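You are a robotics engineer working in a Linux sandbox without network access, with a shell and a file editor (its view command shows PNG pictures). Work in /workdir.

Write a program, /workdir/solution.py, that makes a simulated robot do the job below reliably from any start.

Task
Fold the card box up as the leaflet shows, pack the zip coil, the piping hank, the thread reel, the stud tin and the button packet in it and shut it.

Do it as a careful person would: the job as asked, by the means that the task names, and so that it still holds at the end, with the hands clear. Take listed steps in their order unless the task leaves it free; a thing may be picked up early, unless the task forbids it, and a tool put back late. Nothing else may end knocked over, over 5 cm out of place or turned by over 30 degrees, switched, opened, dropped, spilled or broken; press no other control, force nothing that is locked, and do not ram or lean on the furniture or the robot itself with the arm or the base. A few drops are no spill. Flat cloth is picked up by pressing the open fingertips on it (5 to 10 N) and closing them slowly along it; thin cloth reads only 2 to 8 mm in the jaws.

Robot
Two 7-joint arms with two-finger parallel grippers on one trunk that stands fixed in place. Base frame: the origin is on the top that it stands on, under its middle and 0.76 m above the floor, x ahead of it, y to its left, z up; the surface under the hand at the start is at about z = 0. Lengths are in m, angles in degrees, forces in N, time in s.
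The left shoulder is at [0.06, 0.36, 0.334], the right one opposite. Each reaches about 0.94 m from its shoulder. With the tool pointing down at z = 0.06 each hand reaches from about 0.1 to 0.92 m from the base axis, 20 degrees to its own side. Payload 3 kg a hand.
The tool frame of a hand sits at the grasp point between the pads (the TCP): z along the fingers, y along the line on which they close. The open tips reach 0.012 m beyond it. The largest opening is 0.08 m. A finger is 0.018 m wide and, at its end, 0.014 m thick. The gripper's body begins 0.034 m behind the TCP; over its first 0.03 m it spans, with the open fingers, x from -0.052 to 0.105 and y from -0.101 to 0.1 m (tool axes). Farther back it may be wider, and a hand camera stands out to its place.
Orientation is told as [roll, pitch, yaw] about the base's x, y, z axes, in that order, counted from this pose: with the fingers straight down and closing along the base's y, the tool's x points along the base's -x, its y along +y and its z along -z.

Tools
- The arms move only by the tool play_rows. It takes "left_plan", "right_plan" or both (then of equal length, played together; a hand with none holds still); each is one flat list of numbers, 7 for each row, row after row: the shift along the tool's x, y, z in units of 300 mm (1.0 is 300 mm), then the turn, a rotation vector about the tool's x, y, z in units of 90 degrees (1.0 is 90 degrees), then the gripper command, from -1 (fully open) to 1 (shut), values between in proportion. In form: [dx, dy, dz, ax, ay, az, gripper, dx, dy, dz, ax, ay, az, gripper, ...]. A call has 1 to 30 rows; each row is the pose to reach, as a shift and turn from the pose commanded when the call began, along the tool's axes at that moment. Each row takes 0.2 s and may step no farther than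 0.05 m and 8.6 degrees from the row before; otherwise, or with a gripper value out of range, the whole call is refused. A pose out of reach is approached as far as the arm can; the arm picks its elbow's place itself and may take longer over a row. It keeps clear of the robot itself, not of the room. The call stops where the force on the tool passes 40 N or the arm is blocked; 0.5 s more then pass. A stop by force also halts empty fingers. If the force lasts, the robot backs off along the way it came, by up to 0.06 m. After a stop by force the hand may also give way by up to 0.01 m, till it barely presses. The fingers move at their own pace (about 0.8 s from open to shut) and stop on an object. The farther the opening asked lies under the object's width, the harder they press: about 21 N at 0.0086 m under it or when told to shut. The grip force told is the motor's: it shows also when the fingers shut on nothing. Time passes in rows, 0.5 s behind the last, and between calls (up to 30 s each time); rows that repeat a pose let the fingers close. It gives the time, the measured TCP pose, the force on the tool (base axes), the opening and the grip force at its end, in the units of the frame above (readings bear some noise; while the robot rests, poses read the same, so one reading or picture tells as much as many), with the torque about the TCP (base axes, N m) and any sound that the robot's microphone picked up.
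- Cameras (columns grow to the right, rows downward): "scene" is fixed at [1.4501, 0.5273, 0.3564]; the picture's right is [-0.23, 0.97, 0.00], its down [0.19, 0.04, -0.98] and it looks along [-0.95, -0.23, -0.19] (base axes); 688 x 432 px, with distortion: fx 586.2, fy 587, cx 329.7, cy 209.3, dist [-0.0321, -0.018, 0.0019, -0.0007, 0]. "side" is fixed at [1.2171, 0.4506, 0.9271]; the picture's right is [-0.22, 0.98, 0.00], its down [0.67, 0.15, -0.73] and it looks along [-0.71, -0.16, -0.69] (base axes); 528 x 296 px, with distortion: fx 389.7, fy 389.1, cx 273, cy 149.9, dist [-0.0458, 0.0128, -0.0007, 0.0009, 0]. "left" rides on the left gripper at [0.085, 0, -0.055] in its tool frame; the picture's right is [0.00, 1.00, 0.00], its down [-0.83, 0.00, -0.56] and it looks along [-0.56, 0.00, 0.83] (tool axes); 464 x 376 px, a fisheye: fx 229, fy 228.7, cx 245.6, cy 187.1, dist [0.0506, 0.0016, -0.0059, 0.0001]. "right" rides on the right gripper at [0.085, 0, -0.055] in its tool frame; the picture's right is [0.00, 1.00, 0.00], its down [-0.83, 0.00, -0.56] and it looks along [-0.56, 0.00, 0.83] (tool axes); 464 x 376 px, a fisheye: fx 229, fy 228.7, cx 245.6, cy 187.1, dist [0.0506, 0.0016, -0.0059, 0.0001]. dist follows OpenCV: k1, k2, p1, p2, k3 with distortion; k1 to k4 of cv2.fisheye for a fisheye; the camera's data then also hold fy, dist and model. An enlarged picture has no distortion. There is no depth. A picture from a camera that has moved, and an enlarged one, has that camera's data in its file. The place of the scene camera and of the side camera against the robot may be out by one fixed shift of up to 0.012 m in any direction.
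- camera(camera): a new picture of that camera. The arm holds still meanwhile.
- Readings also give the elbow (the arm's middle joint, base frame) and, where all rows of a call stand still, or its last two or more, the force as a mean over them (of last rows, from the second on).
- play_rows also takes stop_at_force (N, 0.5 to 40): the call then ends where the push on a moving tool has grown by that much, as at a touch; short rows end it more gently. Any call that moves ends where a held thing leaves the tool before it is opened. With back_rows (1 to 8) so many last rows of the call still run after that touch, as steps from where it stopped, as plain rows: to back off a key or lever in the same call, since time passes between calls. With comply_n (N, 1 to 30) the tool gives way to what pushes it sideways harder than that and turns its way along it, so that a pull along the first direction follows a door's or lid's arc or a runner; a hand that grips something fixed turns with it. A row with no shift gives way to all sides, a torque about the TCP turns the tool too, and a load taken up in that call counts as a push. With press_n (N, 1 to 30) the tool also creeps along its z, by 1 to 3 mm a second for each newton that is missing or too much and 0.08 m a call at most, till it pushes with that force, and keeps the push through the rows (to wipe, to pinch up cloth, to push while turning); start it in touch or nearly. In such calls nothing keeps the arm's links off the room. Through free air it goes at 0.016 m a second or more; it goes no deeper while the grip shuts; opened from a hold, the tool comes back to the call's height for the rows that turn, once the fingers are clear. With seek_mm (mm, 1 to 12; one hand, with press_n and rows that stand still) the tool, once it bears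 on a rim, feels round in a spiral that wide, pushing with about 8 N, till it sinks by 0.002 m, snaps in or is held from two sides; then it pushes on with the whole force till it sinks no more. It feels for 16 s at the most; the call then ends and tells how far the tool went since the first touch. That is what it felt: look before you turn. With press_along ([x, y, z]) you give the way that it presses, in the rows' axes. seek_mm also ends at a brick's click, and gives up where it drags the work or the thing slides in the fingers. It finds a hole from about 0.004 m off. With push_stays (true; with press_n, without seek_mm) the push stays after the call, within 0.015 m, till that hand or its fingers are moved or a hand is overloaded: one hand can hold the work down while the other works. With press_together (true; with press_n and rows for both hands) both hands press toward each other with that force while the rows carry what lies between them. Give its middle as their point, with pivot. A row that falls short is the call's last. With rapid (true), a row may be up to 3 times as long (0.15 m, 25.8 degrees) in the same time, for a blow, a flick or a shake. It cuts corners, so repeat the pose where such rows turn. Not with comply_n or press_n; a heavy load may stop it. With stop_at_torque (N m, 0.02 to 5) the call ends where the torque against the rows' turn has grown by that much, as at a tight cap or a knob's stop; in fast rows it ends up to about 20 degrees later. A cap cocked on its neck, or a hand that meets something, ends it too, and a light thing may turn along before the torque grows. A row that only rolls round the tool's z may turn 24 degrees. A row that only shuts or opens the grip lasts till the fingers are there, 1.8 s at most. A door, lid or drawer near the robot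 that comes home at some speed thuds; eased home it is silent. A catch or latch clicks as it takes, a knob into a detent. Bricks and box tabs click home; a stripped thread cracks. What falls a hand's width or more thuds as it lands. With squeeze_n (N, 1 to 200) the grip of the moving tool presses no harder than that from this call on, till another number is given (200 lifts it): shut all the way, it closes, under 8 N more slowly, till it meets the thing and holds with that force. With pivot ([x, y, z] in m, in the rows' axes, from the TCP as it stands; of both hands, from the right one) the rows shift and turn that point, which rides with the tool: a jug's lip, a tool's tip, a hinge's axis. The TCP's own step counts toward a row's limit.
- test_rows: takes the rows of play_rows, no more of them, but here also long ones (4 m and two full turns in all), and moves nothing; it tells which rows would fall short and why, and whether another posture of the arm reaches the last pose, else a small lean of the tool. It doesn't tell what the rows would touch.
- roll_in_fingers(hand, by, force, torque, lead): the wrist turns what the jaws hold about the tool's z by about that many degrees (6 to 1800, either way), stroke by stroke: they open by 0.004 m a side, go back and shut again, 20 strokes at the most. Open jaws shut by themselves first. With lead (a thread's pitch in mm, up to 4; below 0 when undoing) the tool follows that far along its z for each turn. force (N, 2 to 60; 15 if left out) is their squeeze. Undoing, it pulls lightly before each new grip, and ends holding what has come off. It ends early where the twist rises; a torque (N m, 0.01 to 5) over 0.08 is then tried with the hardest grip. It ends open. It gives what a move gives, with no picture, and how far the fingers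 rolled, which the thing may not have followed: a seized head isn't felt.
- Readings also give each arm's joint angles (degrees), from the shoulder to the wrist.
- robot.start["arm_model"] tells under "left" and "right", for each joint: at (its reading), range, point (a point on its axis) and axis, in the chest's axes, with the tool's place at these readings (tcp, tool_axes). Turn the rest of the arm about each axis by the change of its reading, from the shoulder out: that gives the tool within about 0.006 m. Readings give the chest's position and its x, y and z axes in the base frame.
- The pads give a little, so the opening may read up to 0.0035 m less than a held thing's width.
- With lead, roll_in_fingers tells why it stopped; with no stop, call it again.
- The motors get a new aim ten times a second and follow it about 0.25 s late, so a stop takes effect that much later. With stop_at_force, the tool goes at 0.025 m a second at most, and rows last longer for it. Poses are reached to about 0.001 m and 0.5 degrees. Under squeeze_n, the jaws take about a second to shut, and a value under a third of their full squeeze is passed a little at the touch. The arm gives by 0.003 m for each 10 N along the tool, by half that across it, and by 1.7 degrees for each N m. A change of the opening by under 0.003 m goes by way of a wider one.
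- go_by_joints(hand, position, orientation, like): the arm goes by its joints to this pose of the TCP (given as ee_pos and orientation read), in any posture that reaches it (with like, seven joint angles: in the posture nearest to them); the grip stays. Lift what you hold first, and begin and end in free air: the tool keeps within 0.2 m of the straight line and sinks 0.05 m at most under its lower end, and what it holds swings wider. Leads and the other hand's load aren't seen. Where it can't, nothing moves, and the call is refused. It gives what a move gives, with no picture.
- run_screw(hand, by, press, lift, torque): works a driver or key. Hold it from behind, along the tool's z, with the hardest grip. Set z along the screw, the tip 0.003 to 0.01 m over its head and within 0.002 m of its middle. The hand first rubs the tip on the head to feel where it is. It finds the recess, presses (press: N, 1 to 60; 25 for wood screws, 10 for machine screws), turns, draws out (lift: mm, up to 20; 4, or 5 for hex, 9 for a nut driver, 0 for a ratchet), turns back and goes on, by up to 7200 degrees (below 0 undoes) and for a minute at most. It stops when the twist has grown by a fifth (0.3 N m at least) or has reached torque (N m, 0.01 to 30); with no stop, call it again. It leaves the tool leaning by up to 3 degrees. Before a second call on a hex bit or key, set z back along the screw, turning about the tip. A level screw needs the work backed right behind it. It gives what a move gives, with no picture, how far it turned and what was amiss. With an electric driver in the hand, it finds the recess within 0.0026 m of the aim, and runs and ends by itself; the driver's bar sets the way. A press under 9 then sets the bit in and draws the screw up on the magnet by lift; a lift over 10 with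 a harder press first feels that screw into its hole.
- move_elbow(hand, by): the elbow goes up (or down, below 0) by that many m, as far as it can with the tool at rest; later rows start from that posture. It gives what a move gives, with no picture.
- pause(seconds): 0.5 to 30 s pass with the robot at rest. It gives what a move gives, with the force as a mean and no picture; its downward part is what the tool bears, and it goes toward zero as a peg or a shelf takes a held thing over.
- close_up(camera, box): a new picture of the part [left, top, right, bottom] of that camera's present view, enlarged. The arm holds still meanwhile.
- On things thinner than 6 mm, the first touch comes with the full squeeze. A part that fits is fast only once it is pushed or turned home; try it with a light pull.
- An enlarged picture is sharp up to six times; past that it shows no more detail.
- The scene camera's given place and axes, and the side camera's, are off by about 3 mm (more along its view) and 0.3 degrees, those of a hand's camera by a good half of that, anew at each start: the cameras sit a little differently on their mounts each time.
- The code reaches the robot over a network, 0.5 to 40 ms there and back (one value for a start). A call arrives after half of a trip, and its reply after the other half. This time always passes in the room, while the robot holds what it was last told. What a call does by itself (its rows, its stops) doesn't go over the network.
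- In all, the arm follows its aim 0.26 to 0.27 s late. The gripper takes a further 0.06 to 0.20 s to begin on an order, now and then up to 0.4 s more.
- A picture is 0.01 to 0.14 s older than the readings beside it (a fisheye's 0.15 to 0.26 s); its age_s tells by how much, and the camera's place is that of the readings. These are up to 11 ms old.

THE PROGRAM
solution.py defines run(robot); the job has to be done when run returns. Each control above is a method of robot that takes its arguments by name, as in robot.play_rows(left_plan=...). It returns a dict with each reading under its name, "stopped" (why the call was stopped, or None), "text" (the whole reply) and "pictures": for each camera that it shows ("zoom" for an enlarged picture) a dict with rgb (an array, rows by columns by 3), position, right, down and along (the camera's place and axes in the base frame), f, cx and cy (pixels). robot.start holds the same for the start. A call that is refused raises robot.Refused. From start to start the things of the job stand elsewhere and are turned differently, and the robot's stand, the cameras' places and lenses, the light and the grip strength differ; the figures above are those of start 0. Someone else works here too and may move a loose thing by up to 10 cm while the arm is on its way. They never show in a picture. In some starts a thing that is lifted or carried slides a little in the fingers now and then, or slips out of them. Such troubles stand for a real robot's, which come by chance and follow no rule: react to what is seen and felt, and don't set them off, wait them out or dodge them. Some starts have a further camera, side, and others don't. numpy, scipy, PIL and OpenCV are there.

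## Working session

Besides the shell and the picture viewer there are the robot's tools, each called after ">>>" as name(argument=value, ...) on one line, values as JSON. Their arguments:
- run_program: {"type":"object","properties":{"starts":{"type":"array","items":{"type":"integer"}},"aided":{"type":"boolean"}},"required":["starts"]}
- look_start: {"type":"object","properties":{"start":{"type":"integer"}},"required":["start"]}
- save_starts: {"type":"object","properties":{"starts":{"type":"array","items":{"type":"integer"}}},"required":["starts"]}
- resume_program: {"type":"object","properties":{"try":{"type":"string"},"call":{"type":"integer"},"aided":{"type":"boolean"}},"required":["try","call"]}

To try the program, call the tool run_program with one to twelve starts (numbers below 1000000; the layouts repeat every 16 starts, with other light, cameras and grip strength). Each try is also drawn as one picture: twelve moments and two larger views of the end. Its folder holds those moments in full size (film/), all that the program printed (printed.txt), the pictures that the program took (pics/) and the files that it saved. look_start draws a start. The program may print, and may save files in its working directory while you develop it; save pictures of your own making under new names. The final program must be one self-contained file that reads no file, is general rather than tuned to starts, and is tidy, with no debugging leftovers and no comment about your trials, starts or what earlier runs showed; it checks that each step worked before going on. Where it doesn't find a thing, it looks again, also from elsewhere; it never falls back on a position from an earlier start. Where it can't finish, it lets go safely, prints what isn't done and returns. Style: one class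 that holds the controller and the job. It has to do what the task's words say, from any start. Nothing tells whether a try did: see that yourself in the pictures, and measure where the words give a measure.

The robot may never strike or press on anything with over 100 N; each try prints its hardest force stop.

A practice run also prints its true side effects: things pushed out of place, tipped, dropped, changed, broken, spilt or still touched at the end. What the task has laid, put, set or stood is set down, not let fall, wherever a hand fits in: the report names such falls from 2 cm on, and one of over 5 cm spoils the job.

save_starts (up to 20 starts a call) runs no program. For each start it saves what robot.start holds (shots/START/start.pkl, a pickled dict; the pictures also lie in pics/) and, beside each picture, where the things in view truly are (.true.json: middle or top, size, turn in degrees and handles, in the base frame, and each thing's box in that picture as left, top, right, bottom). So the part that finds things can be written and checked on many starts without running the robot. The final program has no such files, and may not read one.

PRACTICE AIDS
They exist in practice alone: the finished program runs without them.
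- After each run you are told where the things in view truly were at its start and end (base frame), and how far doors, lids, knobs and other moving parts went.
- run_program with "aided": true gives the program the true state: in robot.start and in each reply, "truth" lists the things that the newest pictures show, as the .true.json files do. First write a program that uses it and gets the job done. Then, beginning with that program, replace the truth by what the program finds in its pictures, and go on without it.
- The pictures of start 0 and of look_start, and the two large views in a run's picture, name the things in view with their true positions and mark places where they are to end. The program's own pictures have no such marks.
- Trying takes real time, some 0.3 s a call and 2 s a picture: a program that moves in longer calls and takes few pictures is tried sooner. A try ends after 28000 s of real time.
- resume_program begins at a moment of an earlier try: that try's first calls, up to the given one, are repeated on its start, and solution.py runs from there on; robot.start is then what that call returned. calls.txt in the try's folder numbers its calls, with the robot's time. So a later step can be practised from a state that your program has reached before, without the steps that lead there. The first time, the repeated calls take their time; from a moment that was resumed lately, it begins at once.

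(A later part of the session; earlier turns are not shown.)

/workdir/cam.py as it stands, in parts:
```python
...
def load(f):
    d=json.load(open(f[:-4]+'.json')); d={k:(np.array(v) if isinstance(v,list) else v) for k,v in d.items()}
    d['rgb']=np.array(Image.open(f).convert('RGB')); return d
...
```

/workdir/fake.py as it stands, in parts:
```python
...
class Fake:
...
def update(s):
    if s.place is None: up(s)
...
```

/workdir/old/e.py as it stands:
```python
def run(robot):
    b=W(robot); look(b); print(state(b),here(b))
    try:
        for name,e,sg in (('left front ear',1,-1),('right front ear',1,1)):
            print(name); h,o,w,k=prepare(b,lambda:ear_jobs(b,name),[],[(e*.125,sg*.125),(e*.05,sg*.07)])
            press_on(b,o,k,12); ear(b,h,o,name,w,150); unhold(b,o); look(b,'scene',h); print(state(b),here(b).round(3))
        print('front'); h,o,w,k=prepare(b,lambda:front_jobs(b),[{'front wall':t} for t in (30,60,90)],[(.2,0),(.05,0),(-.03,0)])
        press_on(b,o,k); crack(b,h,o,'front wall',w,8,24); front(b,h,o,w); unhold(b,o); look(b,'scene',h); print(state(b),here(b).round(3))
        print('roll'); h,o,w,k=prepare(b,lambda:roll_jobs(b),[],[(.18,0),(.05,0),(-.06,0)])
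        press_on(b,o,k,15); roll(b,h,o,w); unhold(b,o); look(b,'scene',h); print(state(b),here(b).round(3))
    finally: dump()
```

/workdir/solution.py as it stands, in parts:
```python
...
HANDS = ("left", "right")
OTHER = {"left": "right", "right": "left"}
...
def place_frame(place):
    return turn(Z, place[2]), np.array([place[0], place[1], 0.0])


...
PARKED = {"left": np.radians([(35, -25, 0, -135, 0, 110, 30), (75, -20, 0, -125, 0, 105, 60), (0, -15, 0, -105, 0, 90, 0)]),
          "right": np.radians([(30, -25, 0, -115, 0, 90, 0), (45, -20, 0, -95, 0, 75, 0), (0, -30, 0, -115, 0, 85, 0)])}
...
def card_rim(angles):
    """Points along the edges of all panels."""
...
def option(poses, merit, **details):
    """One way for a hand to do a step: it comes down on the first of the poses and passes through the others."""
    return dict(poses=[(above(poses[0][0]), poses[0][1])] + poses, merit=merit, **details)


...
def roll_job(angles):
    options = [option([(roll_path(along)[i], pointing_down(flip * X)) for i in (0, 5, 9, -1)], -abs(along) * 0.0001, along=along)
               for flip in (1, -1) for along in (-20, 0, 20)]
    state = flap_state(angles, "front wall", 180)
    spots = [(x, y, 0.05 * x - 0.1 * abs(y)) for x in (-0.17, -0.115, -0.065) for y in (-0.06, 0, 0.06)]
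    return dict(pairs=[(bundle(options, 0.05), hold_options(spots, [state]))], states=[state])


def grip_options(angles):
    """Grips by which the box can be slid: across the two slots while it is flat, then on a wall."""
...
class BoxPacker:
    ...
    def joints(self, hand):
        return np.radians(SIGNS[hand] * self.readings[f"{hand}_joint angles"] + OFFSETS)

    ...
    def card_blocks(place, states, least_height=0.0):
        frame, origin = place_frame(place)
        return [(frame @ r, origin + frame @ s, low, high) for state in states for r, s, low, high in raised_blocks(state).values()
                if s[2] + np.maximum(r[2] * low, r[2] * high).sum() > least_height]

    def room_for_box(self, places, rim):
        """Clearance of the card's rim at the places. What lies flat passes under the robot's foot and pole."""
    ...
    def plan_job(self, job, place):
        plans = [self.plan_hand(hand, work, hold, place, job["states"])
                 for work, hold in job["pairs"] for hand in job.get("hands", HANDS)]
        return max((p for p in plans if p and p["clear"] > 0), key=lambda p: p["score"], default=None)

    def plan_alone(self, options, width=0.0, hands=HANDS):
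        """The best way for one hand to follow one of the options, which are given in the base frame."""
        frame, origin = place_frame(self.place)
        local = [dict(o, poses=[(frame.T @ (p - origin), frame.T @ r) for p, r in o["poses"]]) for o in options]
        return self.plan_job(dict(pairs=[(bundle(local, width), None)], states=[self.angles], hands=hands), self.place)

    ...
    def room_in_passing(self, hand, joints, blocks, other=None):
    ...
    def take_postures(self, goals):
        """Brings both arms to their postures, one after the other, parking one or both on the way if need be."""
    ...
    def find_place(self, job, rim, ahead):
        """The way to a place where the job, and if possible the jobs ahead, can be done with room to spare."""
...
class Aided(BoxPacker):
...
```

```bash
cd /workdir; cat src/6_job.py src/9_run.py aid.py e.py e_main.py mk.sh; cat fake.py; cat lg.py; cat scan2.py
```

```text
    # ----------------------------------------------------------------------------------------------------- folding

    def hold_down(self, plan, newtons):
        hand = OTHER[plan["hand"]]
        spot, facing = plan["hold"]["poses"][1]
        if plan["hold"].get("pinch"):
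            point, rotation = self.on_table(spot, facing)
            self.move(hand, dict(point=above(point), rotation=rotation, opening=0.03), point + Z * 0.003, step=0.02, squeeze_n=200)
            self.grip(hand, 0, 5)
            return self.push(hand, -Z, 16, 0.001)
        (point, rotation), inside = self.on_table(spot, facing), self.on_table(spot * [1, 0.76, 1])[0]
        self.move(hand, dict(point=above(point), rotation=rotation, opening=0), inside + Z * 0.04, inside + Z * 0.01,
                  dict(point=point + Z * 0.005, step=0.01), dict(point=point + Z * 0.002, step=0.004),
                  dict(point=point - Z * newtons / 8000, step=0.0012), squeeze_n=200)
        return self.push(hand, -Z, newtons, 0.0008)

    def poke(self, hand, point, rotation, out, newtons):
        """Sets the fingers against a flap's edge with a force; gives how far the aim then lies from `point`."""
        start = point + out * 0.005
        self.move(hand, dict(point=np.r_[start[:2], self.aim[hand][0][2]], rotation=rotation, opening=0), start + Z * 0.008,
                  dict(point=point + out * 0.004, step=0.003), squeeze_n=200)
        self.move(hand, self.aim[hand][0] + Z * (point - self.pose(hand)[0])[2] - out * 0.005, step=0.0008)
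        self.push(hand, -out, newtons, 0.0005)
        return self.aim[hand][0] - point

    def flap_stops(self, plan, name, angles):
        return [dict(zip(("point", "rotation"), self.on_table(*flap_pose(self.angles, name, plan["work"]["style"], a)))) for a in angles]

    def crack_flap(self, plan, name):
        """Lifts a flat flap by friction on its edge, far enough for it to keep a gap that a finger can get under."""
        hand, out = plan["hand"], place_frame(self.place)[0] @ crease(name, self.angles)[2]
        newtons, top, bow = (14, 28, 0.007) if name in CHAINS else (12.5, 31, 0.002)
        angles = np.linspace(self.angles[name], top, 13)
        stops = self.flap_stops(plan, name, angles)
        offset = self.poke(hand, stops[0]["point"], stops[0]["rotation"], out, newtons)
        self.move(hand, *[stop["point"] + offset - out * bow * k * k for stop, k in zip(stops, np.linspace(0, 1, 13))][1:])
        print('   crack', (self.force(hand) @ out).round(1))
        self.move(hand, self.aim[hand][0] + out * 0.032, step=0.008)

    def fold_flap(self, name, goal, make_job, ahead=()):
        """Breaks a flat flap's crease with a small lift, then gets behind its edge and folds it over."""
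        plan = self.stage(make_job, ahead)
        hand, out = plan["hand"], place_frame(self.place)[0] @ crease(name, self.angles)[2]
        self.hold_down(plan, 27)
        for _ in range(5):
            if edge_height(name, self.angles[name]) > 0.002:
                break
            self.crack_flap(plan, name)
            self.measure([name], [hand])
            if name in CHAINS:
                self.angles[name] += 0.52 * self.angles["wall top"] + 0.46 * self.angles["inner wall"]
        start = self.angles[name]
        angles = np.r_[np.arange(start, 64, 3.5), np.arange(max(64, start + 3), goal, 6), goal]
        stops = self.flap_stops(plan, name, angles)
        offset = self.poke(hand, stops[0]["point"], stops[0]["rotation"], out, (4.5 if name in CHAINS else 6) * (start < 25))
        for stop, a in zip(stops, angles):
            stop["point"] += offset * np.interp(a, [64, 90], [1, 0]) - out * np.interp(a - start, [0, 20, 35, 60], [0, 0.0015, 0.0015, 0])
        self.move(hand, *[stop for stop, a in zip(stops[1:], angles[1:]) if a < 134], step=0.012)
        if goal > 134:
            self.move(hand, *[stop for stop, a in zip(stops, angles) if a >= 134], step=0.0013)
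        self.peak(plan)
        here = self.pose(hand)[0]
        back = [stop for stop, a in zip(stops, angles) if a > 55 and (a < 134 or stop["point"][2] > here[2])][::-2]
        clear = back[-1]["point"] + out * (0.3 * reach_of(name) if name in CHAINS else 0.008)
        self.move(hand, *back, clear, above(clear))
        self.rise(OTHER[hand])
        self.measure([name, *CHAINS.get(name, ())])

    def fold_ear(self, name, goal, ahead=()):
        plan = self.stage(lambda: ear_job(self.angles, name, goal), ahead)
        hand, style = plan["hand"], plan["work"]["style"]
        self.hold_down(plan, 12)
        angles = np.r_[np.linspace((self.angles[name], 85), (goal, 85), 22), np.linspace((goal, 85), (84, 87), 10), [(82, 92)]]
        stops = [dict(zip(("point", "rotation"), self.on_table(*ear_pose(self.angles, name, style, *a)))) for a in angles]
        self.move(hand, dict(stops[0], point=above(stops[0]["point"]), opening=0.06), stops[0], step=0.025, squeeze_n=200)
        self.grip(hand, 0, 5)
        print('   pinch', self.readings[f"{hand}_grip_width"], self.force(hand))
        self.move(hand, *stops[1:23])
        self.peak(plan)
        self.move(hand, *stops[23:])
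        self.peak(plan)
        self.grip(hand, 0.03, 3)
        self.rise(hand)
        self.rise(OTHER[hand])
        self.measure([name, PANELS[name][0]])

    def roll_front(self):
        plan = self.stage(lambda: roll_job(self.angles))
        hand, along, rotation = plan["hand"], plan["work"]["along"], self.on_table(*plan["work"]["poses"][0])[1]
        self.hold_down(plan, 22)
        path = [self.on_table(point)[0] for point in roll_path(along)]
        self.move(hand, dict(point=above(path[0]), rotation=rotation, opening=0.05), path[0], step=0.025, squeeze_n=200)
        self.move(hand, *path[1:6], step=0.012)
        self.move(hand, *path[6:], step=0.0045)
        for width, z in ((36, 13), (28, 14), (20, 15), (14, 16), (0, 16), (0, 17), (0, 18), (0, 19), (0, 20)):
            stop = dict(point=self.on_table(jaw_point(83.5, z, 0, along))[0], opening=width / 1000)
            self.move(hand, *[stop] * (3 if width else 8))
            print('   w', width, self.readings[f"{hand}_grip_width"])
            if self.readings[f"{hand}_grip_width"] < 0.0095:
                break
        for squeeze in (12, 7):
            self.grip(hand, 0, 4, squeeze_n=squeeze)
            self.push(hand, -Z, 30, 0.001)
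        self.grip(hand, 0.03, 3, squeeze_n=200)
        self.rise(hand)
        self.rise(OTHER[hand])
        self.measure(["front wall", "wall top", "inner wall"])

    def side_job(self, name, goal):
        spots = [(back, aside, -0.3 * abs(aside) - 0.03 * back) for back in (0.1, 0.135, 0.168) for aside in (0,)]
        return lambda: flap_job(self.angles, name, goal, (-0.055, 0, 0.055), spots)

    def wing_job(self, name, goal):
        spots = [(back, aside, -0.3 * abs(aside) - 0.03 * back) for back in (0.1, 0.13, 0.16) for aside in (-0.015, 0, 0.015)]
        return lambda: dict(flap_job(self.angles, name, goal, (0,), spots), least_yaw=50)

    def tuck_job(self, goal):
        spots = [(back, aside, -0.1 * abs(aside) - 0.03 * back) for back in (0.125, 0.145) for aside in (-0.035, 0, 0.035)]
        return lambda: dict(flap_job(self.angles, "tuck", goal, (-0.05, 0, 0.05), spots), least_yaw=50)

    def wall_job(self, name, goal):
        backs = (0.125, 0.145, 0.16)
        spots = [(back, aside, -0.2 * abs(aside) - 0.1 * (back - 0.1)) for back in backs for aside in (-0.02, 0, 0.02)]
        return lambda: flap_job(self.angles, name, goal, (-0.055, 0, 0.055), spots)


def run(robot):
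    BoxPacker(robot).run()
import json, time
NAMES = {n: 'card box ' + n.replace('wing', 'lid wing') for n in PANELS}
EDGES = [(.301,-.117,.448),(.406,-.085,.49),(.289,-.112,.45),(.35,-.107,.44),(.391,-.145,.44),(.313,-.113,.437),(.313,-.133,.5),(.324,-.156,.442),(.374,-.169,.44),(.377,-.113,.44),(.398,-.11,.435),(.277,.01,.525),(.407,-.137,.43),(.381,-.038,.485),(.328,-.099,.447),(.344,-.152,.45)]
class Aided(BoxPacker):
    def __init__(s, robot):
        s.T = {}; s.log = []; s.t0 = time.process_time(); super().__init__(robot); s.note(robot.start); s.table_edge = .43; s.set_tray((.68, .25), 0); s.set_leaf((.35, -.1), -170)
    def note(s, r):
        s.log.append({k: v for k, v in r.items() if k.startswith(('left_', 'right_')) or k == 'time'})
        tr = r.get('truth')
        for t in (tr['things'] if isinstance(tr, dict) else tr or []): s.T[t['name']] = t
        for l in r.get('text', '').split('\n'):
            if 'out of reach' in l or 'heard' in l or 'sound' in l or 'click' in l: print('!!', l[:170])
        if r.get('stopped'): print('STOP', r['stopped'][:75])
    def call(s, control, **k):
        try: r = super().call(control, **k)
        except s.robot.Refused as e: print('REF', end=' '); s.log.append(dict(refused=k, now={h: s.readings[h+'_joint angles'] for h in HANDS}, text=str(e))); raise
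        s.note(r); s.log[-1]['call'] = control; s.log[-1]['like'] = k.get('like'); return r
    def set_tray(s, c, yaw): s.tray = (turn(Z, yaw), np.array([*c[:2], 0.]), np.array([-.08, -.135, -.05]), np.array([.08, .135, .033]))
    def set_leaf(s, c, yaw):
        a = np.radians(yaw); e = np.array([np.cos(a), np.sin(a), 0]); n = np.array([np.sin(a), -np.cos(a), 0]); up = Z*np.cos(.52)-n*np.sin(.52); o = np.array([*c[:2], 0])+n*.0965
        s.leaflet = (np.stack([e, up, np.cross(e, up)], 1), o, np.array([-.21, 0, -.004]), np.array([.21, .305, .004]))
        s.leaflet_foot = (np.stack([e, -n, Z], 1), o, np.array([-.21, 0, -1]), np.array([.21, .19, 1]))
    def truth(s):
        b = s.T['card box']; yaw = b['yaw']-90; ref = 0 if s.place is None else s.place[2]
        A = {n: s.T[m]['now'] for n in PANELS for m in (NAMES[n], NAMES[n]+' flap') if m in s.T and 'now' in s.T[m]}
        return np.array([*b['centre'][:2], (yaw-ref+180) % 360-180+ref]), A
    def update(s):
        if 'leaflet' in s.T: s.set_leaf(s.T['leaflet']['centre'], s.T['leaflet']['yaw']); s.table_edge = min(EDGES, key=lambda e: np.hypot(*(np.array(e[:2])-s.T['leaflet']['centre'][:2])))[2]
        if 'notions tray' in s.T: s.set_tray(s.T['notions tray']['centre'], s.T['notions tray']['yaw'])
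        elif 'piping hank' in s.T: t = s.T['piping hank']; s.set_tray(t['centre']+turn(Z, t['yaw'])@[.036, 0, 0], t['yaw'])
        s.place, A = s.truth(); s.angles.update(A)
    def look(s, *cams):
        for c in cams or ('scene',): s.call('camera', camera=c)
    def state(s, A=None): return ' '.join('%s:%.0f' % (''.join(w[0] for w in n.split()).upper() if ' ' in n else n, a) for n, a in (A or s.angles).items() if abs(a) > 1)
    def locate_box(s): s.look(); s.update(); print('   at', s.place.round(3))
    def confirm_place(s): return True
    def measure(s, names, hands=('scene',)): s.look(*hands); s.update(); print('   t=%.0f cpu=%.0f' % (s.readings['time'], time.process_time()-s.t0), s.state(), s.place.round(3))
    def peak(s, plan):
        s.look(plan['hand'], 'scene'); F = place_frame(s.place)[0].T; h = plan['hand']
        print('   peak F', (F@s.force(h)).round(1), 'H', (F@s.force(OTHER[h])).round(1), 'w', s.readings[h+'_grip_width'], s.state(s.truth()[1]))
    def stage(s, *a):
        p = super().stage(*a); ori = lambda R: Rotation.from_matrix(R@DOWN).as_euler('xyz', degrees=True).round()
        print('  %s works, clear %.3f' % (p['hand'], p['clear']), ori(p['work']['poses'][1][1]), *(('hold', p['hold']['poses'][1][0].round(3), ori(p['hold']['poses'][1][1])) if p['hold'] else ())); return p
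    def slide_box(s, way): print('  slide', way[0].round(3), '->', way[-1].round(3), 'room %.3f' % s.room_for_box(way, card_rim(s.angles)).min(), 'cpu=%.0f' % (time.process_time()-s.t0)); super().slide_box(way)
def run(robot):
    b = Aided(robot)
    try: b.locate_box(); print(b.state()); job(b)
    finally: json.dump(b.log, open('log.json', 'w'), default=list)
def job(b):
    b.look('right', 'left'); b.update(); print(b.state())
    for n, v in {'left side':82,'right side':82,'left front ear':78,'right front ear':78,'left back ear':-35,'right back ear':-38, 'front wall':44}.items(): b.angles[n] = b.angles[n] if abs(b.angles[n]) > 20 else v
    print('roll'); b.roll_front()
    for n in ('left back ear', 'right back ear'): print(n); b.fold_ear(n, 150, [lambda: ear_job(b.angles, 'right back ear', 150)] if n[0] == 'l' else [])
    for n in ('left wing', 'right wing'): print(n); b.fold_flap(n, 180, b.wing_job(n, 180), [b.wing_job('right wing', 180)] if n[0] == 'l' else [])
    print('tuck'); b.fold_flap('tuck', 180, b.tuck_job(180))
    print('back'); b.fold_flap('back wall', 125, b.wall_job('back wall', 125))
def job(b):
    for n in ('left side', 'right side'):
        if b.angles[n] < 55: print(n); b.fold_flap(n, 176, b.side_job(n, 176), [b.side_job('right side', 176)] if n == 'left side' else [])
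    for n in ('left front ear', 'right front ear'):
        if b.angles[n] < 55: print(n); b.fold_ear(n, 150, [lambda: ear_job(b.angles, 'right front ear', 150)] if n[0] == 'l' else [])
    if b.angles['front wall'] < 30: print('front'); b.fold_flap('front wall', 115, b.wall_job('front wall', 115), [lambda: roll_job(b.angles)])
    if b.angles['inner wall'] < 80: print('roll'); b.roll_front()
    if not FULL: return
    for n in ('left back ear', 'right back ear'): print(n); b.fold_ear(n, 150)
    for n in ('left wing', 'right wing'): print(n); b.fold_flap(n, 170, b.wing_job(n, 170))
    print('tuck'); b.fold_flap('tuck', 170, b.tuck_job(170))
    print('back'); b.fold_flap('back wall', 140, b.wall_job('back wall', 140))
FULL = False
#!/bin/sh
cat src/[1-8]*.py aid.py "$1" > solution.py
"""python3 fake.py N : dry-runs solution.py (kinematics only)"""
import pickle,json,glob,sys,time,numpy as np
import solution as S
from solution import Rotation as Rot
def o2R(o): return Rot.from_euler('xyz',o,degrees=True).as_matrix()@S.DOWN
class Fake:
    class Refused(Exception): pass
    def __init__(s,i):
        s.start=pickle.load(open(f'shots/{i}/start.pkl','rb')); T={}
        for f in glob.glob(f'shots/{i}/pics/*.true.json'):
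            for t in json.load(open(f))['things']: T[t['name']]=t
        s.start['truth']=list(T.values()); s.st={k:v for k,v in s.start.items() if k!='truth'}; s.st['stopped']=None; s.st['text']=''; s.n=0
    def go_by_joints(s,hand,position,orientation,like=None):
        s.st['time']+=1.2+np.abs(np.array(like)-s.st[hand+'_joint angles']).max()/45
        s.st.update({hand+'_ee_pos':position,hand+'_orientation':orientation,hand+'_joint angles':like}); return dict(s.st)
    def play_rows(s,**k):
        for h in S.HANDS:
            if h+'_plan' not in k: continue
            rows=np.array(k[h+'_plan']).reshape(-1,7); assert 0<len(rows)<=30 and np.isfinite(rows).all() and np.abs(rows[:,6]).max()<=1
            d=np.diff(np.vstack([np.zeros(7),rows]),axis=0); assert np.linalg.norm(d[:,:3],axis=1).max()*.3<=.05 and np.linalg.norm(d[:,3:6],axis=1).max()*90<=8.6,'step too long'
            p=np.array(s.st[h+'_ee_pos']); R=o2R(s.st[h+'_orientation']); q=np.radians(S.SIGNS[h]*s.st[h+'_joint angles']+S.OFFSETS)[None]
            for r in rows[(len(rows)-1)%3::3]:
                P=p+R@r[:3]*.3; Q=R@Rot.from_rotvec(r[3:6]*np.pi/2).as_matrix(); q,e=S.follow(h,q,P[None],Q[None])
            if e>.002 or (q<S.LIMITS[h][0]).any() or (q>S.LIMITS[h][1]).any(): print('FAKE out of reach',h,e,np.degrees(q).round())
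            w=(1-rows[-1,6])*.04; w=.074 if abs(w-.066)<1e-6 else max(w,.003)
            s.st.update({h+'_ee_pos':P.tolist(),h+'_orientation':Rot.from_matrix(Q@S.DOWN).as_euler('xyz',degrees=True).tolist(),h+'_joint angles':S.SIGNS[h]*(np.degrees(q[0])-S.OFFSETS),h+'_grip_width':w})
        s.st['time']+=len(rows)*.2+.5; return dict(s.st)
    def camera(s,**k): return dict(s.st)
    close_up=pause=camera
A=S.Aided; up=A.update
def update(s):
    if s.place is None: up(s)
A.update=update; A.peak=lambda s,p:None; A.push=lambda s,*a:True
def measure(s,names,hands=None):
    n=names[0]
    if s.angles["front wall"]==44 and n=="front wall": s.angles[n]=45
    if hands: s.angles[n]=8 if n not in S.CHAINS else 4; return
    if n=='front wall' and s.angles[n]>30: s.angles.update({k:90 for k in ('front wall','wall top','inner wall','left side','right side','left front ear','right front ear')})
    else: s.angles.update({'front wall':{n:44,'wall top':5,'inner wall':0},'back wall':{n:44,'lid':22}}.get(n,{n:86 if 'side' in n else 80}))
    print('   t=%.0f cpu=%.0f'%(s.readings['time'],time.process_time()-s.t0),s.place.round(3))
A.measure=measure
if __name__=='__main__':
    S.FULL=len(sys.argv)>2; S.run(Fake(int(sys.argv[1])))
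import json,sys,numpy as np
d,a,b=sys.argv[1],float(sys.argv[2]),float(sys.argv[3]); yaw=np.radians(float(sys.argv[4])) if len(sys.argv)>4 else 0
c=np.array([float(x) for x in sys.argv[5:7]]+[0]) if len(sys.argv)>6 else np.zeros(3)
F=np.array([[np.cos(yaw),np.sin(yaw),0],[-np.sin(yaw),np.cos(yaw),0],[0,0,1]])
for i,r in enumerate(json.load(open(f'runs/{d}/log.json'))):
    if 'left_ee_pos' in r and a<=r.get('time',-1)<=b: print(i,'%.1f'%r['time'],*[x for h in('left','right') for x in (h[0],(1000*F@(r[h+'_ee_pos']-c)).round(1),(F@r[h+'_force']).round(1),round(r[h+'_grip_width']*1000,1))])
"""scan2.py start angles job : feasible places by yaw"""
import sys,time
from solution import *
from fake import Fake
b=Aided(Fake(int(sys.argv[1]))); b.update(); b.angles.update(eval(sys.argv[2])); J=eval(sys.argv[3]); J=J() if callable(J) else J
print(sys.argv[1],sys.argv[3],[(len(w['options']),h and len(h['options'])) for w,h in J['pairs']])
P=np.vstack([card_rim(s) for s in J['states']+[b.angles]]); t=time.time()
for yaw in range(-180,180,15):
    pl=np.array([(x,y,yaw) for x in np.arange(.1,.47,.03) for y in np.arange(.07,.52,.03)]); pl=pl[b.room_for_box(pl,P)>.005]
    res=[(b.plan_job(J,p),p) for p in pl[:: max(1,len(pl)//14)]]; ok=[(r['clear'],r['hand'][0],p) for r,p in res if r and r['clear']>.004]
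    if len(pl): print('%4d n=%d tried %d ok %d'%(yaw,len(pl),len(res),len(ok)),' '.join('%s%.0f(%.2f,%.2f)'%(h,c*1e3,*p[:2]) for c,h,p in sorted(ok,key=lambda o:-o[0])[:4]))
print('%.0fs'%(time.time()-t))
```

```bash
cd /workdir; ./mk.sh e.py; export OMP_NUM_THREADS=1 OPENBLAS_NUM_THREADS=1; python3 -c "import solution"
```

```text
(no output)
```

>>> resume_program(try="runs/047_start4", call=115, aided=true)

```text
start 4: the program crashed; ended at 236 s after 3 calls; force stops 0; side effects: none; picture: runs/052_start4/film.png
truly, at the start (base frame, m): card box middle [0.279, 0.179, 0.002], turned 112.0 degrees; zip coil middle [0.6, 0.366, 0.017], turned -175.0 degrees; card box inside top [0.278, 0.178, 0.003], turned 112.0 degrees; piping hank middle [0.607, 0.276, 0.016], turned -175.0 degrees; thread reel middle [0.527, 0.32, 0.018], turned -175.0 degrees; stud tin middle [0.538, 0.211, 0.015], turned -175.0 degrees; button packet middle [0.615, 0.182, 0.016], turned -175.0 degrees; card box right front ear middle [0.335, 0.34, 0.002], turned to -0.0 degrees (shut 90.0, open 0.0); card box inner wall middle [0.439, 0.245, 0.002], turned to -0.0 degrees (shut 90.0, open 0.0); card box wall top middle [0.412, 0.233, 0.002], turned to -0.0 degrees (shut 90.0, open 0.0); card box front wall middle [0.384, 0.222, 0.002], turned to -0.0 degrees (shut 90.0, open 0.0); card box right side middle [0.231, 0.297, 0.002], turned to 0.0 degrees (shut 90.0, open 0.0); leaflet middle [0.391, -0.145, 0.133], turned 172.0 degrees; card box left front ear middle [0.432, 0.103, 0.002], turned to -0.0 degrees (shut 90.0, open 0.0); notions tray middle [0.571, 0.274, 0.006], turned -175.0 degrees; iron heat dial middle [0.92, -0.035, 0.087], turned to 0.0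 degrees (shut 0.0, open 270.0)
truly, at the end (base frame, m): card box middle [0.283, 0.209, 0.002], turned 29.0 degrees; zip coil middle [0.6, 0.366, 0.017], turned -175.0 degrees; card box inside top [0.282, 0.21, 0.003], turned 29.0 degrees; piping hank middle [0.607, 0.276, 0.016], turned -175.0 degrees; thread reel middle [0.527, 0.32, 0.018], turned -175.0 degrees; stud tin middle [0.538, 0.211, 0.015], turned -175.0 degrees; button packet middle [0.615, 0.182, 0.016], turned -175.0 degrees; card box inner wall middle [0.351, 0.084, 0.066], turned to 1.4 degrees (shut 90.0, open 0.0); card box wall top middle [0.343, 0.097, 0.041], turned to 14.1 degrees (shut 90.0, open 0.0); card box right back ear middle [0.34, 0.361, 0.026], turned to -38.7 degrees (shut 90.0, open 0.0); card box right side middle [0.375, 0.259, 0.028], turned to 82.9 degrees (shut 90.0, open 0.0); card box back wall middle [0.229, 0.308, 0.002], turned to 0.0 degrees (shut 90.0, open 0.0); card box right front ear middle [0.392, 0.167, 0.031], turned to 79.3 degrees (shut 90.0, open 0.0); card box front wall middle [0.333, 0.116, 0.02], turned to 43.5 degrees (shut 90.0, open 0.0); card box left front ear middle [0.258, 0.094, 0.032], turned to 78.5 degrees (shut 90.0, open 0.0); card box lid middle [0.177, 0.403, 0.002], turned to -0.0 degrees (shut 90.0, open 0.0)
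truly, parts that move: card box right front ear turns from 90 (shut) to 0 (open) degrees: -0 at the start, -0 to 79.3 on the way, 79.3 at the end; card box inner wall turns from 90 (shut) to 0 (open) degrees: -0 at the start, -0 to 1.4 on the way, 1.4 at the end; card box wall top turns from 90 (shut) to 0 (open) degrees: -0 at the start, -0 to 14.1 on the way, 14.1 at the end; card box front wall turns from 90 (shut) to 0 (open) degrees: -0 at the start, -0 to 43.5 on the way, 43.5 at the end; card box right side turns from 90 (shut) to 0 (open) degrees: 0 at the start, 0 to 82.9 on the way, 82.9 at the end; card box left front ear turns from 90 (shut) to 0 (open) degrees: -0 at the start, -0 to 78.5 on the way, 78.5 at the end; iron heat dial turns from 0 (shut) to 270 (open) degrees: 0 at the start, 0 to 0 on the way, 0 at the end; card box right back ear turns from 90 (shut) to 0 (open) degrees: -38.7 at the start, -38.7 to -38.7 on the way, -38.7 at the end
   at [  0.283   0.209 -61.   ]
FW:44 WT:14 IW:1 LFE:78 RS:83 RFE:79 RBE:-39
FW:44 WT:14 IW:1 LFE:78 RS:83 RFE:79 RBE:-39
roll
  slide [  0.283   0.209 -61.   ] -> [ 0.345  0.4   72.   ] room 0.012 cpu=3
  slide [  0.283   0.209 -61.   ] -> [ 0.345  0.4   72.   ] room 0.012 cpu=60
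  slide [  0.283   0.209 -61.   ] -> [ 0.345  0.4   72.   ] room 0.012 cpu=107
  slide [  0.283   0.209 -61.   ] -> [ 0.345  0.4   72.   ] room 0.012 cpu=157
  slide [  0.283   0.209 -61.   ] -> [ 0.345  0.4   72.   ] room 0.012 cpu=197
  slide [  0.283   0.209 -61.   ] -> [ 0.345  0.4   72.   ] room 0.012 cpu=237
  slide [  0.283   0.209 -61.   ] -> [ 0.345  0.4   72.   ] room 0.012 cpu=279
  slide [  0.283   0.209 -61.   ] -> [ 0.345  0.4   72.   ] room 0.012 cpu=320
Traceback (most recent call last):
  File "solution.py", line 1106, in run
    try: b.locate_box(); print(b.state()); job(b)
                                           ~~~^^^
  File "solution.py", line 1111, in job
    print('roll'); b.roll_front()
                   ~~~~~~~~~~~~^^
  File "solution.py", line 1021, in roll_front
    plan = self.stage(lambda: roll_job(self.angles))
  File "solution.py", line 1101, in stage
    p = super().stage(*a); ori = lambda R: Rotation.from_matrix(R@DOWN).as_euler('xyz', degrees=True).round()
  File "solution.py", line 932, in stage
    raise RuntimeError("no place was found at which both hands reach the box")
RuntimeError: no place was found at which both hands reach the box
```

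```bash
cd /workdir; cat old/e_roll_ok.py; cat runs/051_start4/printed.txt | head -40; ls runs/052_start4; python3 -c "
import json
l=json.load(open('runs/052_start4/log.json')); print(l[0]); print(len(l))"
```

```text
def roll(b):
    plan = b.stage(lambda: roll_job(b.angles))
    hand, along, rotation = plan["hand"], plan["work"]["along"], b.on_table(*plan["work"]["poses"][0])[1]
    b.hold_down(plan, 22)
    def P(x, z, w): return dict(point=b.on_table(np.array([x + w / 2, along * 1000, z]) / 1000 + Z * TIP)[0], opening=w / 1000)
    def pk(tag):
        b.look(hand); F = place_frame(b.place)[0].T; p = F @ (b.pose(hand)[0] - place_frame(b.place)[1]); A = {**b.angles, **b.truth()[1]}
        print(tag, 'F', (F@b.force(hand)).round(1), 'w %.1f' % (1000*b.readings[hand+'_grip_width']), 'u %.1f tipz %.1f' % (p[0]*1000, (p[2]-TIP)*1000), 'A %.0f B %.0f C %.0f' % (A['front wall'], A['wall top'], A['inner wall']), 'E %.0f %.0f' % (A['left front ear'], A['right front ear']), 'du %.1f' % (1000*(F[0, :2]@(b.truth()[0][:2]-b.place[:2]))))
    rising = [P(101 + r * np.cos(a), 1.5 + r * np.sin(a), 48) for r, a in zip((96, 96, 96, 97, 98, 100), np.radians([18, 30, 45, 60, 75, 88]))]
    over = [P(101 - d * np.sin(a), 56 + d * np.cos(a), 48) for d, a in zip((47, 49, 52, 55), np.radians([18, 36, 54, 72]))]
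    b.move(hand, dict(rising[0], point=above(rising[0]["point"]), rotation=rotation), rising[0], step=0.025, squeeze_n=200)
    b.move(hand, *rising[1:], step=0.012)
    b.move(hand, *over, step=0.005)
    b.move(hand, P(51, 58, 48), P(57, 43, 48), step=0.004)
    b.move(hand, P(58.5, 30, 50), P(58.5, 13, 50), step=0.004); pk('low')
    for w, z in ((36, 13), (28, 14), (20, 15), (14, 16), (0, 16)):
        b.move(hand, P(83.5 - w / 2, z, w), P(83.5 - w / 2, z, w), P(83.5 - w / 2, z, w), step=0.002); pk('w%d' % w)
    for k in range(4):
        if b.readings[hand+'_grip_width'] < .0093: break
        b.move(hand, P(83.5, 17+k, 0), step=.001); b.grip(hand, 0, 8); pk('lift')
    b.grip(hand, 0, 4, squeeze_n=12); pk('soft')
    for n in (20, 34):
        b.push(hand, -Z, n, 0.001); pk('press%d' % n)
    b.grip(hand, 0, 4, squeeze_n=7); pk('softer')
    b.push(hand, -Z, 34, 0.001); pk('press')
    b.grip(hand, 0.03, 3, squeeze_n=200); pk('open')
    b.push(hand, -Z, 34, 0.001); pk('press')
    b.rise(hand); b.rise(OTHER[hand]); b.measure(['inner wall'], ['scene', hand])
def job(b):
    b.look('right', 'left'); b.update(); print(b.state())
    for n in SIDES + ('left front ear', 'right front ear'): b.angles[n] = b.angles[n] if b.angles[n] > 20 else 82
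    roll(b)
   at [  0.283   0.209 -61.   ]
FW:44 WT:14 IW:1 LFE:78 RS:83 RFE:79 RBE:-39
FW:44 WT:14 IW:1 LFE:78 RS:83 RFE:79 RBE:-39
  slide [  0.283   0.209 -61.   ] -> [  0.33   0.31 -96.  ] room 0.011 cpu=4
   at [  0.333   0.31  -96.   ]
  right works, clear 0.015 [ 0.  0. 90.] hold [-0.111  0.06   0.018] [  0. -20.   0.]
low F [-1.5 -0.3  3.1] w 50.3 u 82.6 tipz 15.5 A 89 B 97 C 54 E 90 90 du -0.1
w36 F [-4.5 -0.2  0.9] w 36.8 u 81.9 tipz 14.8 A 89 B 97 C 62 E 90 90 du -0.1
w28 F [-9.6  3.3 -1.3] w 29.2 u 80.2 tipz 15.4 A 89 B 96 C 64 E 90 90 du 0.8
w20 F [-10.9   3.1  -0.1] w 22.4 u 79.8 tipz 16.8 A 89 B 92 C 70 E 90 90 du 2.8
w14 F [-1.6  0.9  2.4] w 17.5 u 81.6 tipz 18.0 A 89 B 80 C 88 E 90 90 du 1.8
w0 F [6.5 1.7 4.7] w 9.3 u 84.2 tipz 16.7 A 90 B 71 C 109 E 90 90 du 0.9
lift F [1.5 1.6 0.7] w 9.3 u 83.9 tipz 16.7 A 90 B 71 C 109 E 90 90 du 0.9
lift F [ 2.1 -1.1  0.6] w 9.3 u 83.8 tipz 17.6 A 90 B 71 C 109 E 90 90 du 0.9
lift F [ 2.4 -0.2 -1.4] w 9.3 u 83.6 tipz 18.3 A 90 B 71 C 109 E 90 90 du 0.9
lift F [-2.4 -0.1 -1.6] w 9.3 u 83.5 tipz 19.1 A 90 B 71 C 109 E 90 90 du 0.8
soft F [-0.5  0.  -1.1] w 9.0 u 83.4 tipz 19.4 A 90 B 71 C 109 E 90 90 du 0.8
!! heard: click, click
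press20 F [ 9.1 -2.9 16.3] w 9.3 u 83.5 tipz 12.7 A 90 B 80 C 100 E 90 90 du -0.2
press34 F [14.9 -3.8 33.6] w 9.3 u 83.2 tipz 10.1 A 90 B 82 C 98 E 90 90 du -0.2
softer F [14.7 -3.7 32. ] w 9.9 u 82.6 tipz 9.4 A 90 B 88 C 91 E 90 90 du -0.2
press F [14.7 -3.7 32. ] w 9.9 u 82.6 tipz 9.4 A 90 B 88 C 91 E 90 90 du -0.2
open F [ 0.3 -0.2 -0.1] w 30.6 u 83.0 tipz 9.7 A 90 B 89 C 90 E 90 90 du -0.2
press F [14.7 -5.2 34.8] w 30.6 u 81.2 tipz 9.5 A 91 B 89 C 90 E 91 90 du -0.2
   t=324 cpu=5 FW:90 WT:89 IW:90 LS:90 LFE:90 LBE:-54 RS:89 RFE:90 RBE:-38 [  0.335   0.31  -96.   ]
calls.txt
film
film.png
log.json
pics
printed.txt
solution.py
{'time': 235.7, 'left_ee_pos': [0.4223, 0.0704, 0.119], 'left_orientation': [0.0, 5.4, -61.0], 'left_force': [-0.3, 0.0, -0.5], 'left_torque': [-0.03, 0.0, 0.01], 'left_grip_width': 0.0, 'left_grasp_force': 23.8, 'left_joint angles': [41.0, 10.3, -1.9, 141.1, -3.0, 33.8, -19.4], 'left_elbow': [0.1662, 0.2709, 0.6305], 'right_ee_pos': [0.2974, 0.3039, 0.1155], 'right_orientation': [0.1, -20.0, 28.9], 'right_force': [-0.4, 0.6, -0.3], 'right_torque': [0.04, 0.0, -0.03], 'right_grip_width': 0.0002, 'right_grasp_force': 24.2, 'right_joint angles': [90.2, 39.8, -20.2, 102.3, -4.0, 25.8, 50.4], 'right_elbow': [0.0888, -0.0974, 0.527]}
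4
```

View /workdir/runs/052_start4/film.png

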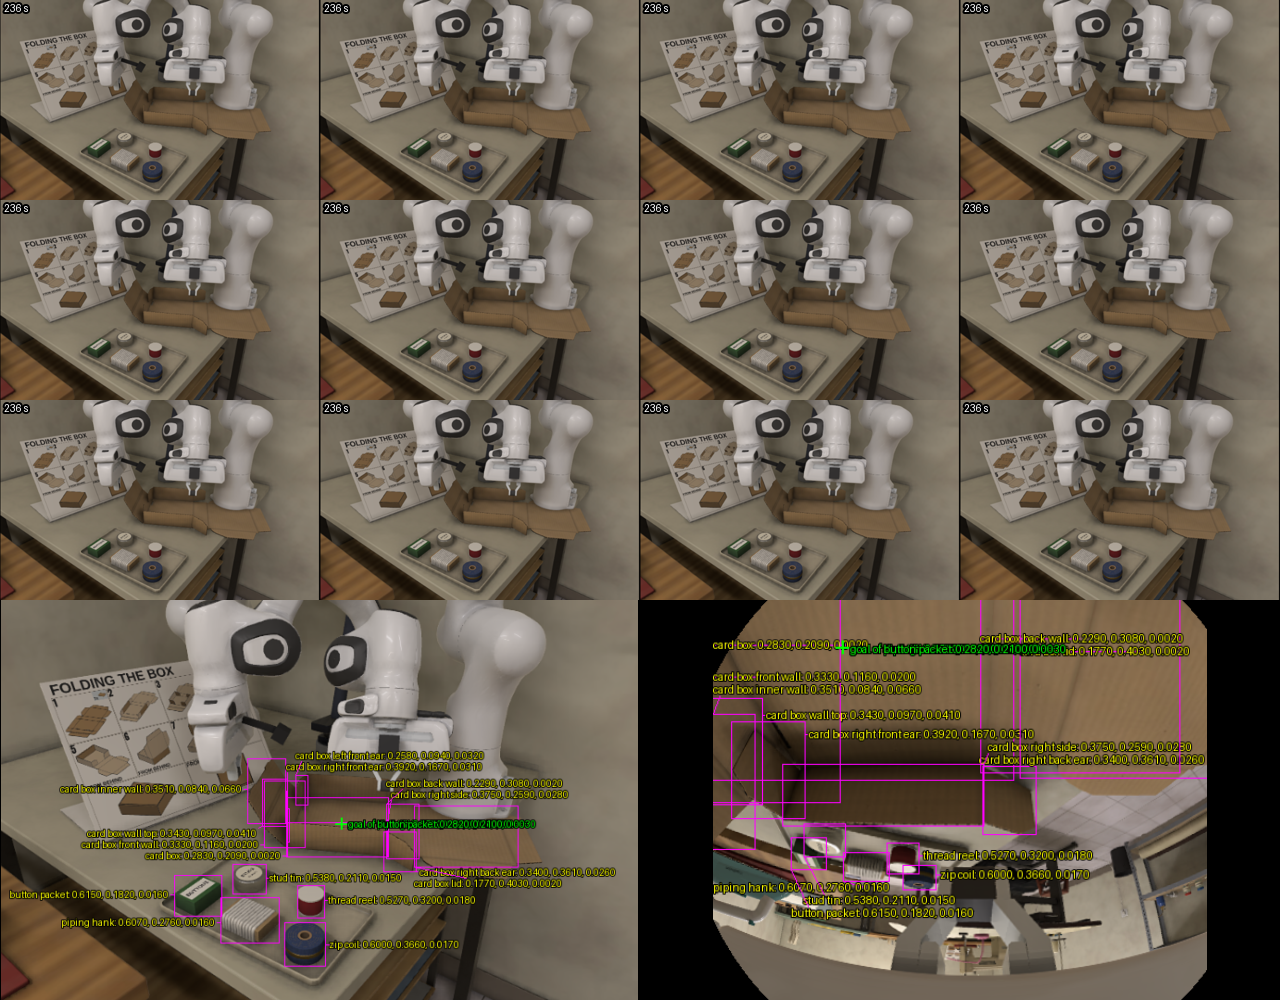

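```bash
cd /workdir; export OMP_NUM_THREADS=1 OPENBLAS_NUM_THREADS=1; cat > t.py <<'EOF'
import json,time
from solution import *
from fake import Fake
f=Fake(4); l=json.load(open('runs/052_start4/log.json'))[0]; f.start.update(l); f.st.update(l)
b=Aided(f); b.update(); b.place=np.array([.283,.209,-61.]); b.angles.update({'left side':82,'right side':83,'left front ear':78,'right front ear':79,'left back ear':-35,'right back ear':-39, 'front wall':44,'wall top':14})
job=roll_job(b.angles); rim=np.vstack([card_rim(s) for s in job['states']+[b.angles]])
print(b.room_for_box(b.place,card_rim(b.angles)), b.plan_job(job,b.place))
way=b.find_place(job,rim,[]); print(way.round(3), b.room_for_box(way,card_rim(b.angles)).round(3))
grips=grip_options(b.angles); print(len(grips))
for count in sorted({len(way), 2 * len(way) // 3 + 1, len(way) // 3 + 1, 3, 2} & set(range(2, len(way) + 1)))[::-1]:
    frames=[place_frame(p) for p in way[:count]]
    plan=b.plan_alone([option([(o + f @ g["pose"][0], f @ g["pose"][1]) for f, o in frames], g["merit"], grip=g) for g in grips], 0.04)
    print(count, plan and (plan['clear'],plan['hand'],{h:np.degrees(q).round() for h,q in plan['postures'].items()}))
    if plan: break
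blocks=b.card_blocks(b.place,[b.angles])
for h in HANDS:
    print(h,np.degrees(b.joints(h)).round(), b.room_in_passing(h,np.array([b.joints(h),plan['postures'][h]]),blocks,b.joints(OTHER[h])), b.room_in_passing(h,np.array([b.joints(h),plan['postures'][h]]),blocks,plan['postures'][OTHER[h]]),b.room_in_passing(h,PARKED[h],blocks,b.joints(OTHER[h])))
t=time.time(); print(b.take_postures(plan['postures']), time.time()-t)
EOF
python3 t.py
```

```text
0.03120323182844284 {'score': np.float64(-0.009548731613336164), 'clear': np.float64(0.010716796414956983), 'hand': 'right', 'work': {'poses': [(array([0.21730143, 0.02      , 0.115     ]), array([[ 0., -1., -0.],
       [-1., -0., -0.],
       [ 0., -0., -1.]])), (array([0.21730143, 0.02      , 0.04346563]), array([[ 0., -1., -0.],
       [-1., -0., -0.],
       [ 0., -0., -1.]])), (array([0.12948995, 0.02      , 0.11373908]), array([[ 0., -1., -0.],
       [-1., -0., -0.],
       [ 0., -0., -1.]])), (array([0.07369189, 0.02      , 0.08529593]), array([[ 0., -1., -0.],
       [-1., -0., -0.],
       [ 0., -0., -1.]])), (array([0.0835, 0.02  , 0.0253]), array([[ 0., -1., -0.],
       [-1., -0., -0.],
       [ 0., -0., -1.]]))], 'merit': -0.002, 'along': 20}, 'hold': {'poses': [(array([-0.17022442,  0.05977558,  0.115     ]), array([[-0.57922797, -0.70710678, -0.40557979],
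       [-0.57922797,  0.70710678, -0.40557979],
       [ 0.57357644,  0.        , -0.81915204]])), (array([-0.17022442,  0.05977558,  0.01823776]), array([[-0.57922797, -0.70710678, -0.40557979],
       [-0.57922797,  0.70710678, -0.40557979],
       [ 0.57357644,  0.        , -0.81915204]]))], 'merit': -0.0115}, 'postures': {'right': array([ 1.13726099,  0.30111462, -0.27998708, -2.32772896,  0.16295206,
        2.61198125,  0.22217305]), 'left': array([ 0.41177597, -0.22920844, -0.44395057, -2.97115024,  0.07930805,
        2.17259746,  0.22217305])}}
[[  0.283   0.209 -61.   ]
 [  0.299   0.228 -62.667]
 [  0.314   0.246 -64.333]
 [  0.33    0.265 -66.   ]
 [  0.338   0.276 -72.   ]
 [  0.345   0.288 -78.   ]
 [  0.353   0.299 -84.   ]
 [  0.36    0.31  -90.   ]] [0.031 0.017 0.011 0.015 0.024 0.027 0.024 0.015]
48
8 (np.float64(0.011856320581386123), 'right', {'right': array([  84.,   15.,  -11., -136.,    6.,  151.,  -50.]), 'left': array([  35.,  -25.,    0., -135.,    0.,  110.,   30.])})
left [ -41.   10.    2. -141.    3.  146.   19.] [ 0.01053412 -0.00704196] [-0.00165676  0.07911757] [-0.00704196 -0.0059614   0.00569116]
right [  90.   40.  -20. -102.   -4.  154.   50.] [ 0.01053413 -0.00165675] [-0.00704195  0.03498554] [0.17015038 0.13637818 0.18200002]
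True 0.30732059478759766
```

```bash
cd /workdir; sed -i "2i\    b.set_leaf((.391,-.145),172); b.set_tray((.571,.274),-175); b.table_edge=.44" e.py; ./mk.sh e.py; cat e.py
```

```text
def job(b):
    b.set_leaf((.391,-.145),172); b.set_tray((.571,.274),-175); b.table_edge=.44
    b.look('right', 'left'); b.update(); print(b.state())
    for n, v in {'left side':82,'right side':82,'left front ear':78,'right front ear':78,'left back ear':-35,'right back ear':-38, 'front wall':44}.items(): b.angles[n] = b.angles[n] if abs(b.angles[n]) > 20 else v
    print('roll'); b.roll_front()
    for n in ('left back ear', 'right back ear'): print(n); b.fold_ear(n, 150, [lambda: ear_job(b.angles, 'right back ear', 150)] if n[0] == 'l' else [])
    for n in ('left wing', 'right wing'): print(n); b.fold_flap(n, 180, b.wing_job(n, 180), [b.wing_job('right wing', 180)] if n[0] == 'l' else [])
    print('tuck'); b.fold_flap('tuck', 180, b.tuck_job(180))
    print('back'); b.fold_flap('back wall', 125, b.wall_job('back wall', 125))
```

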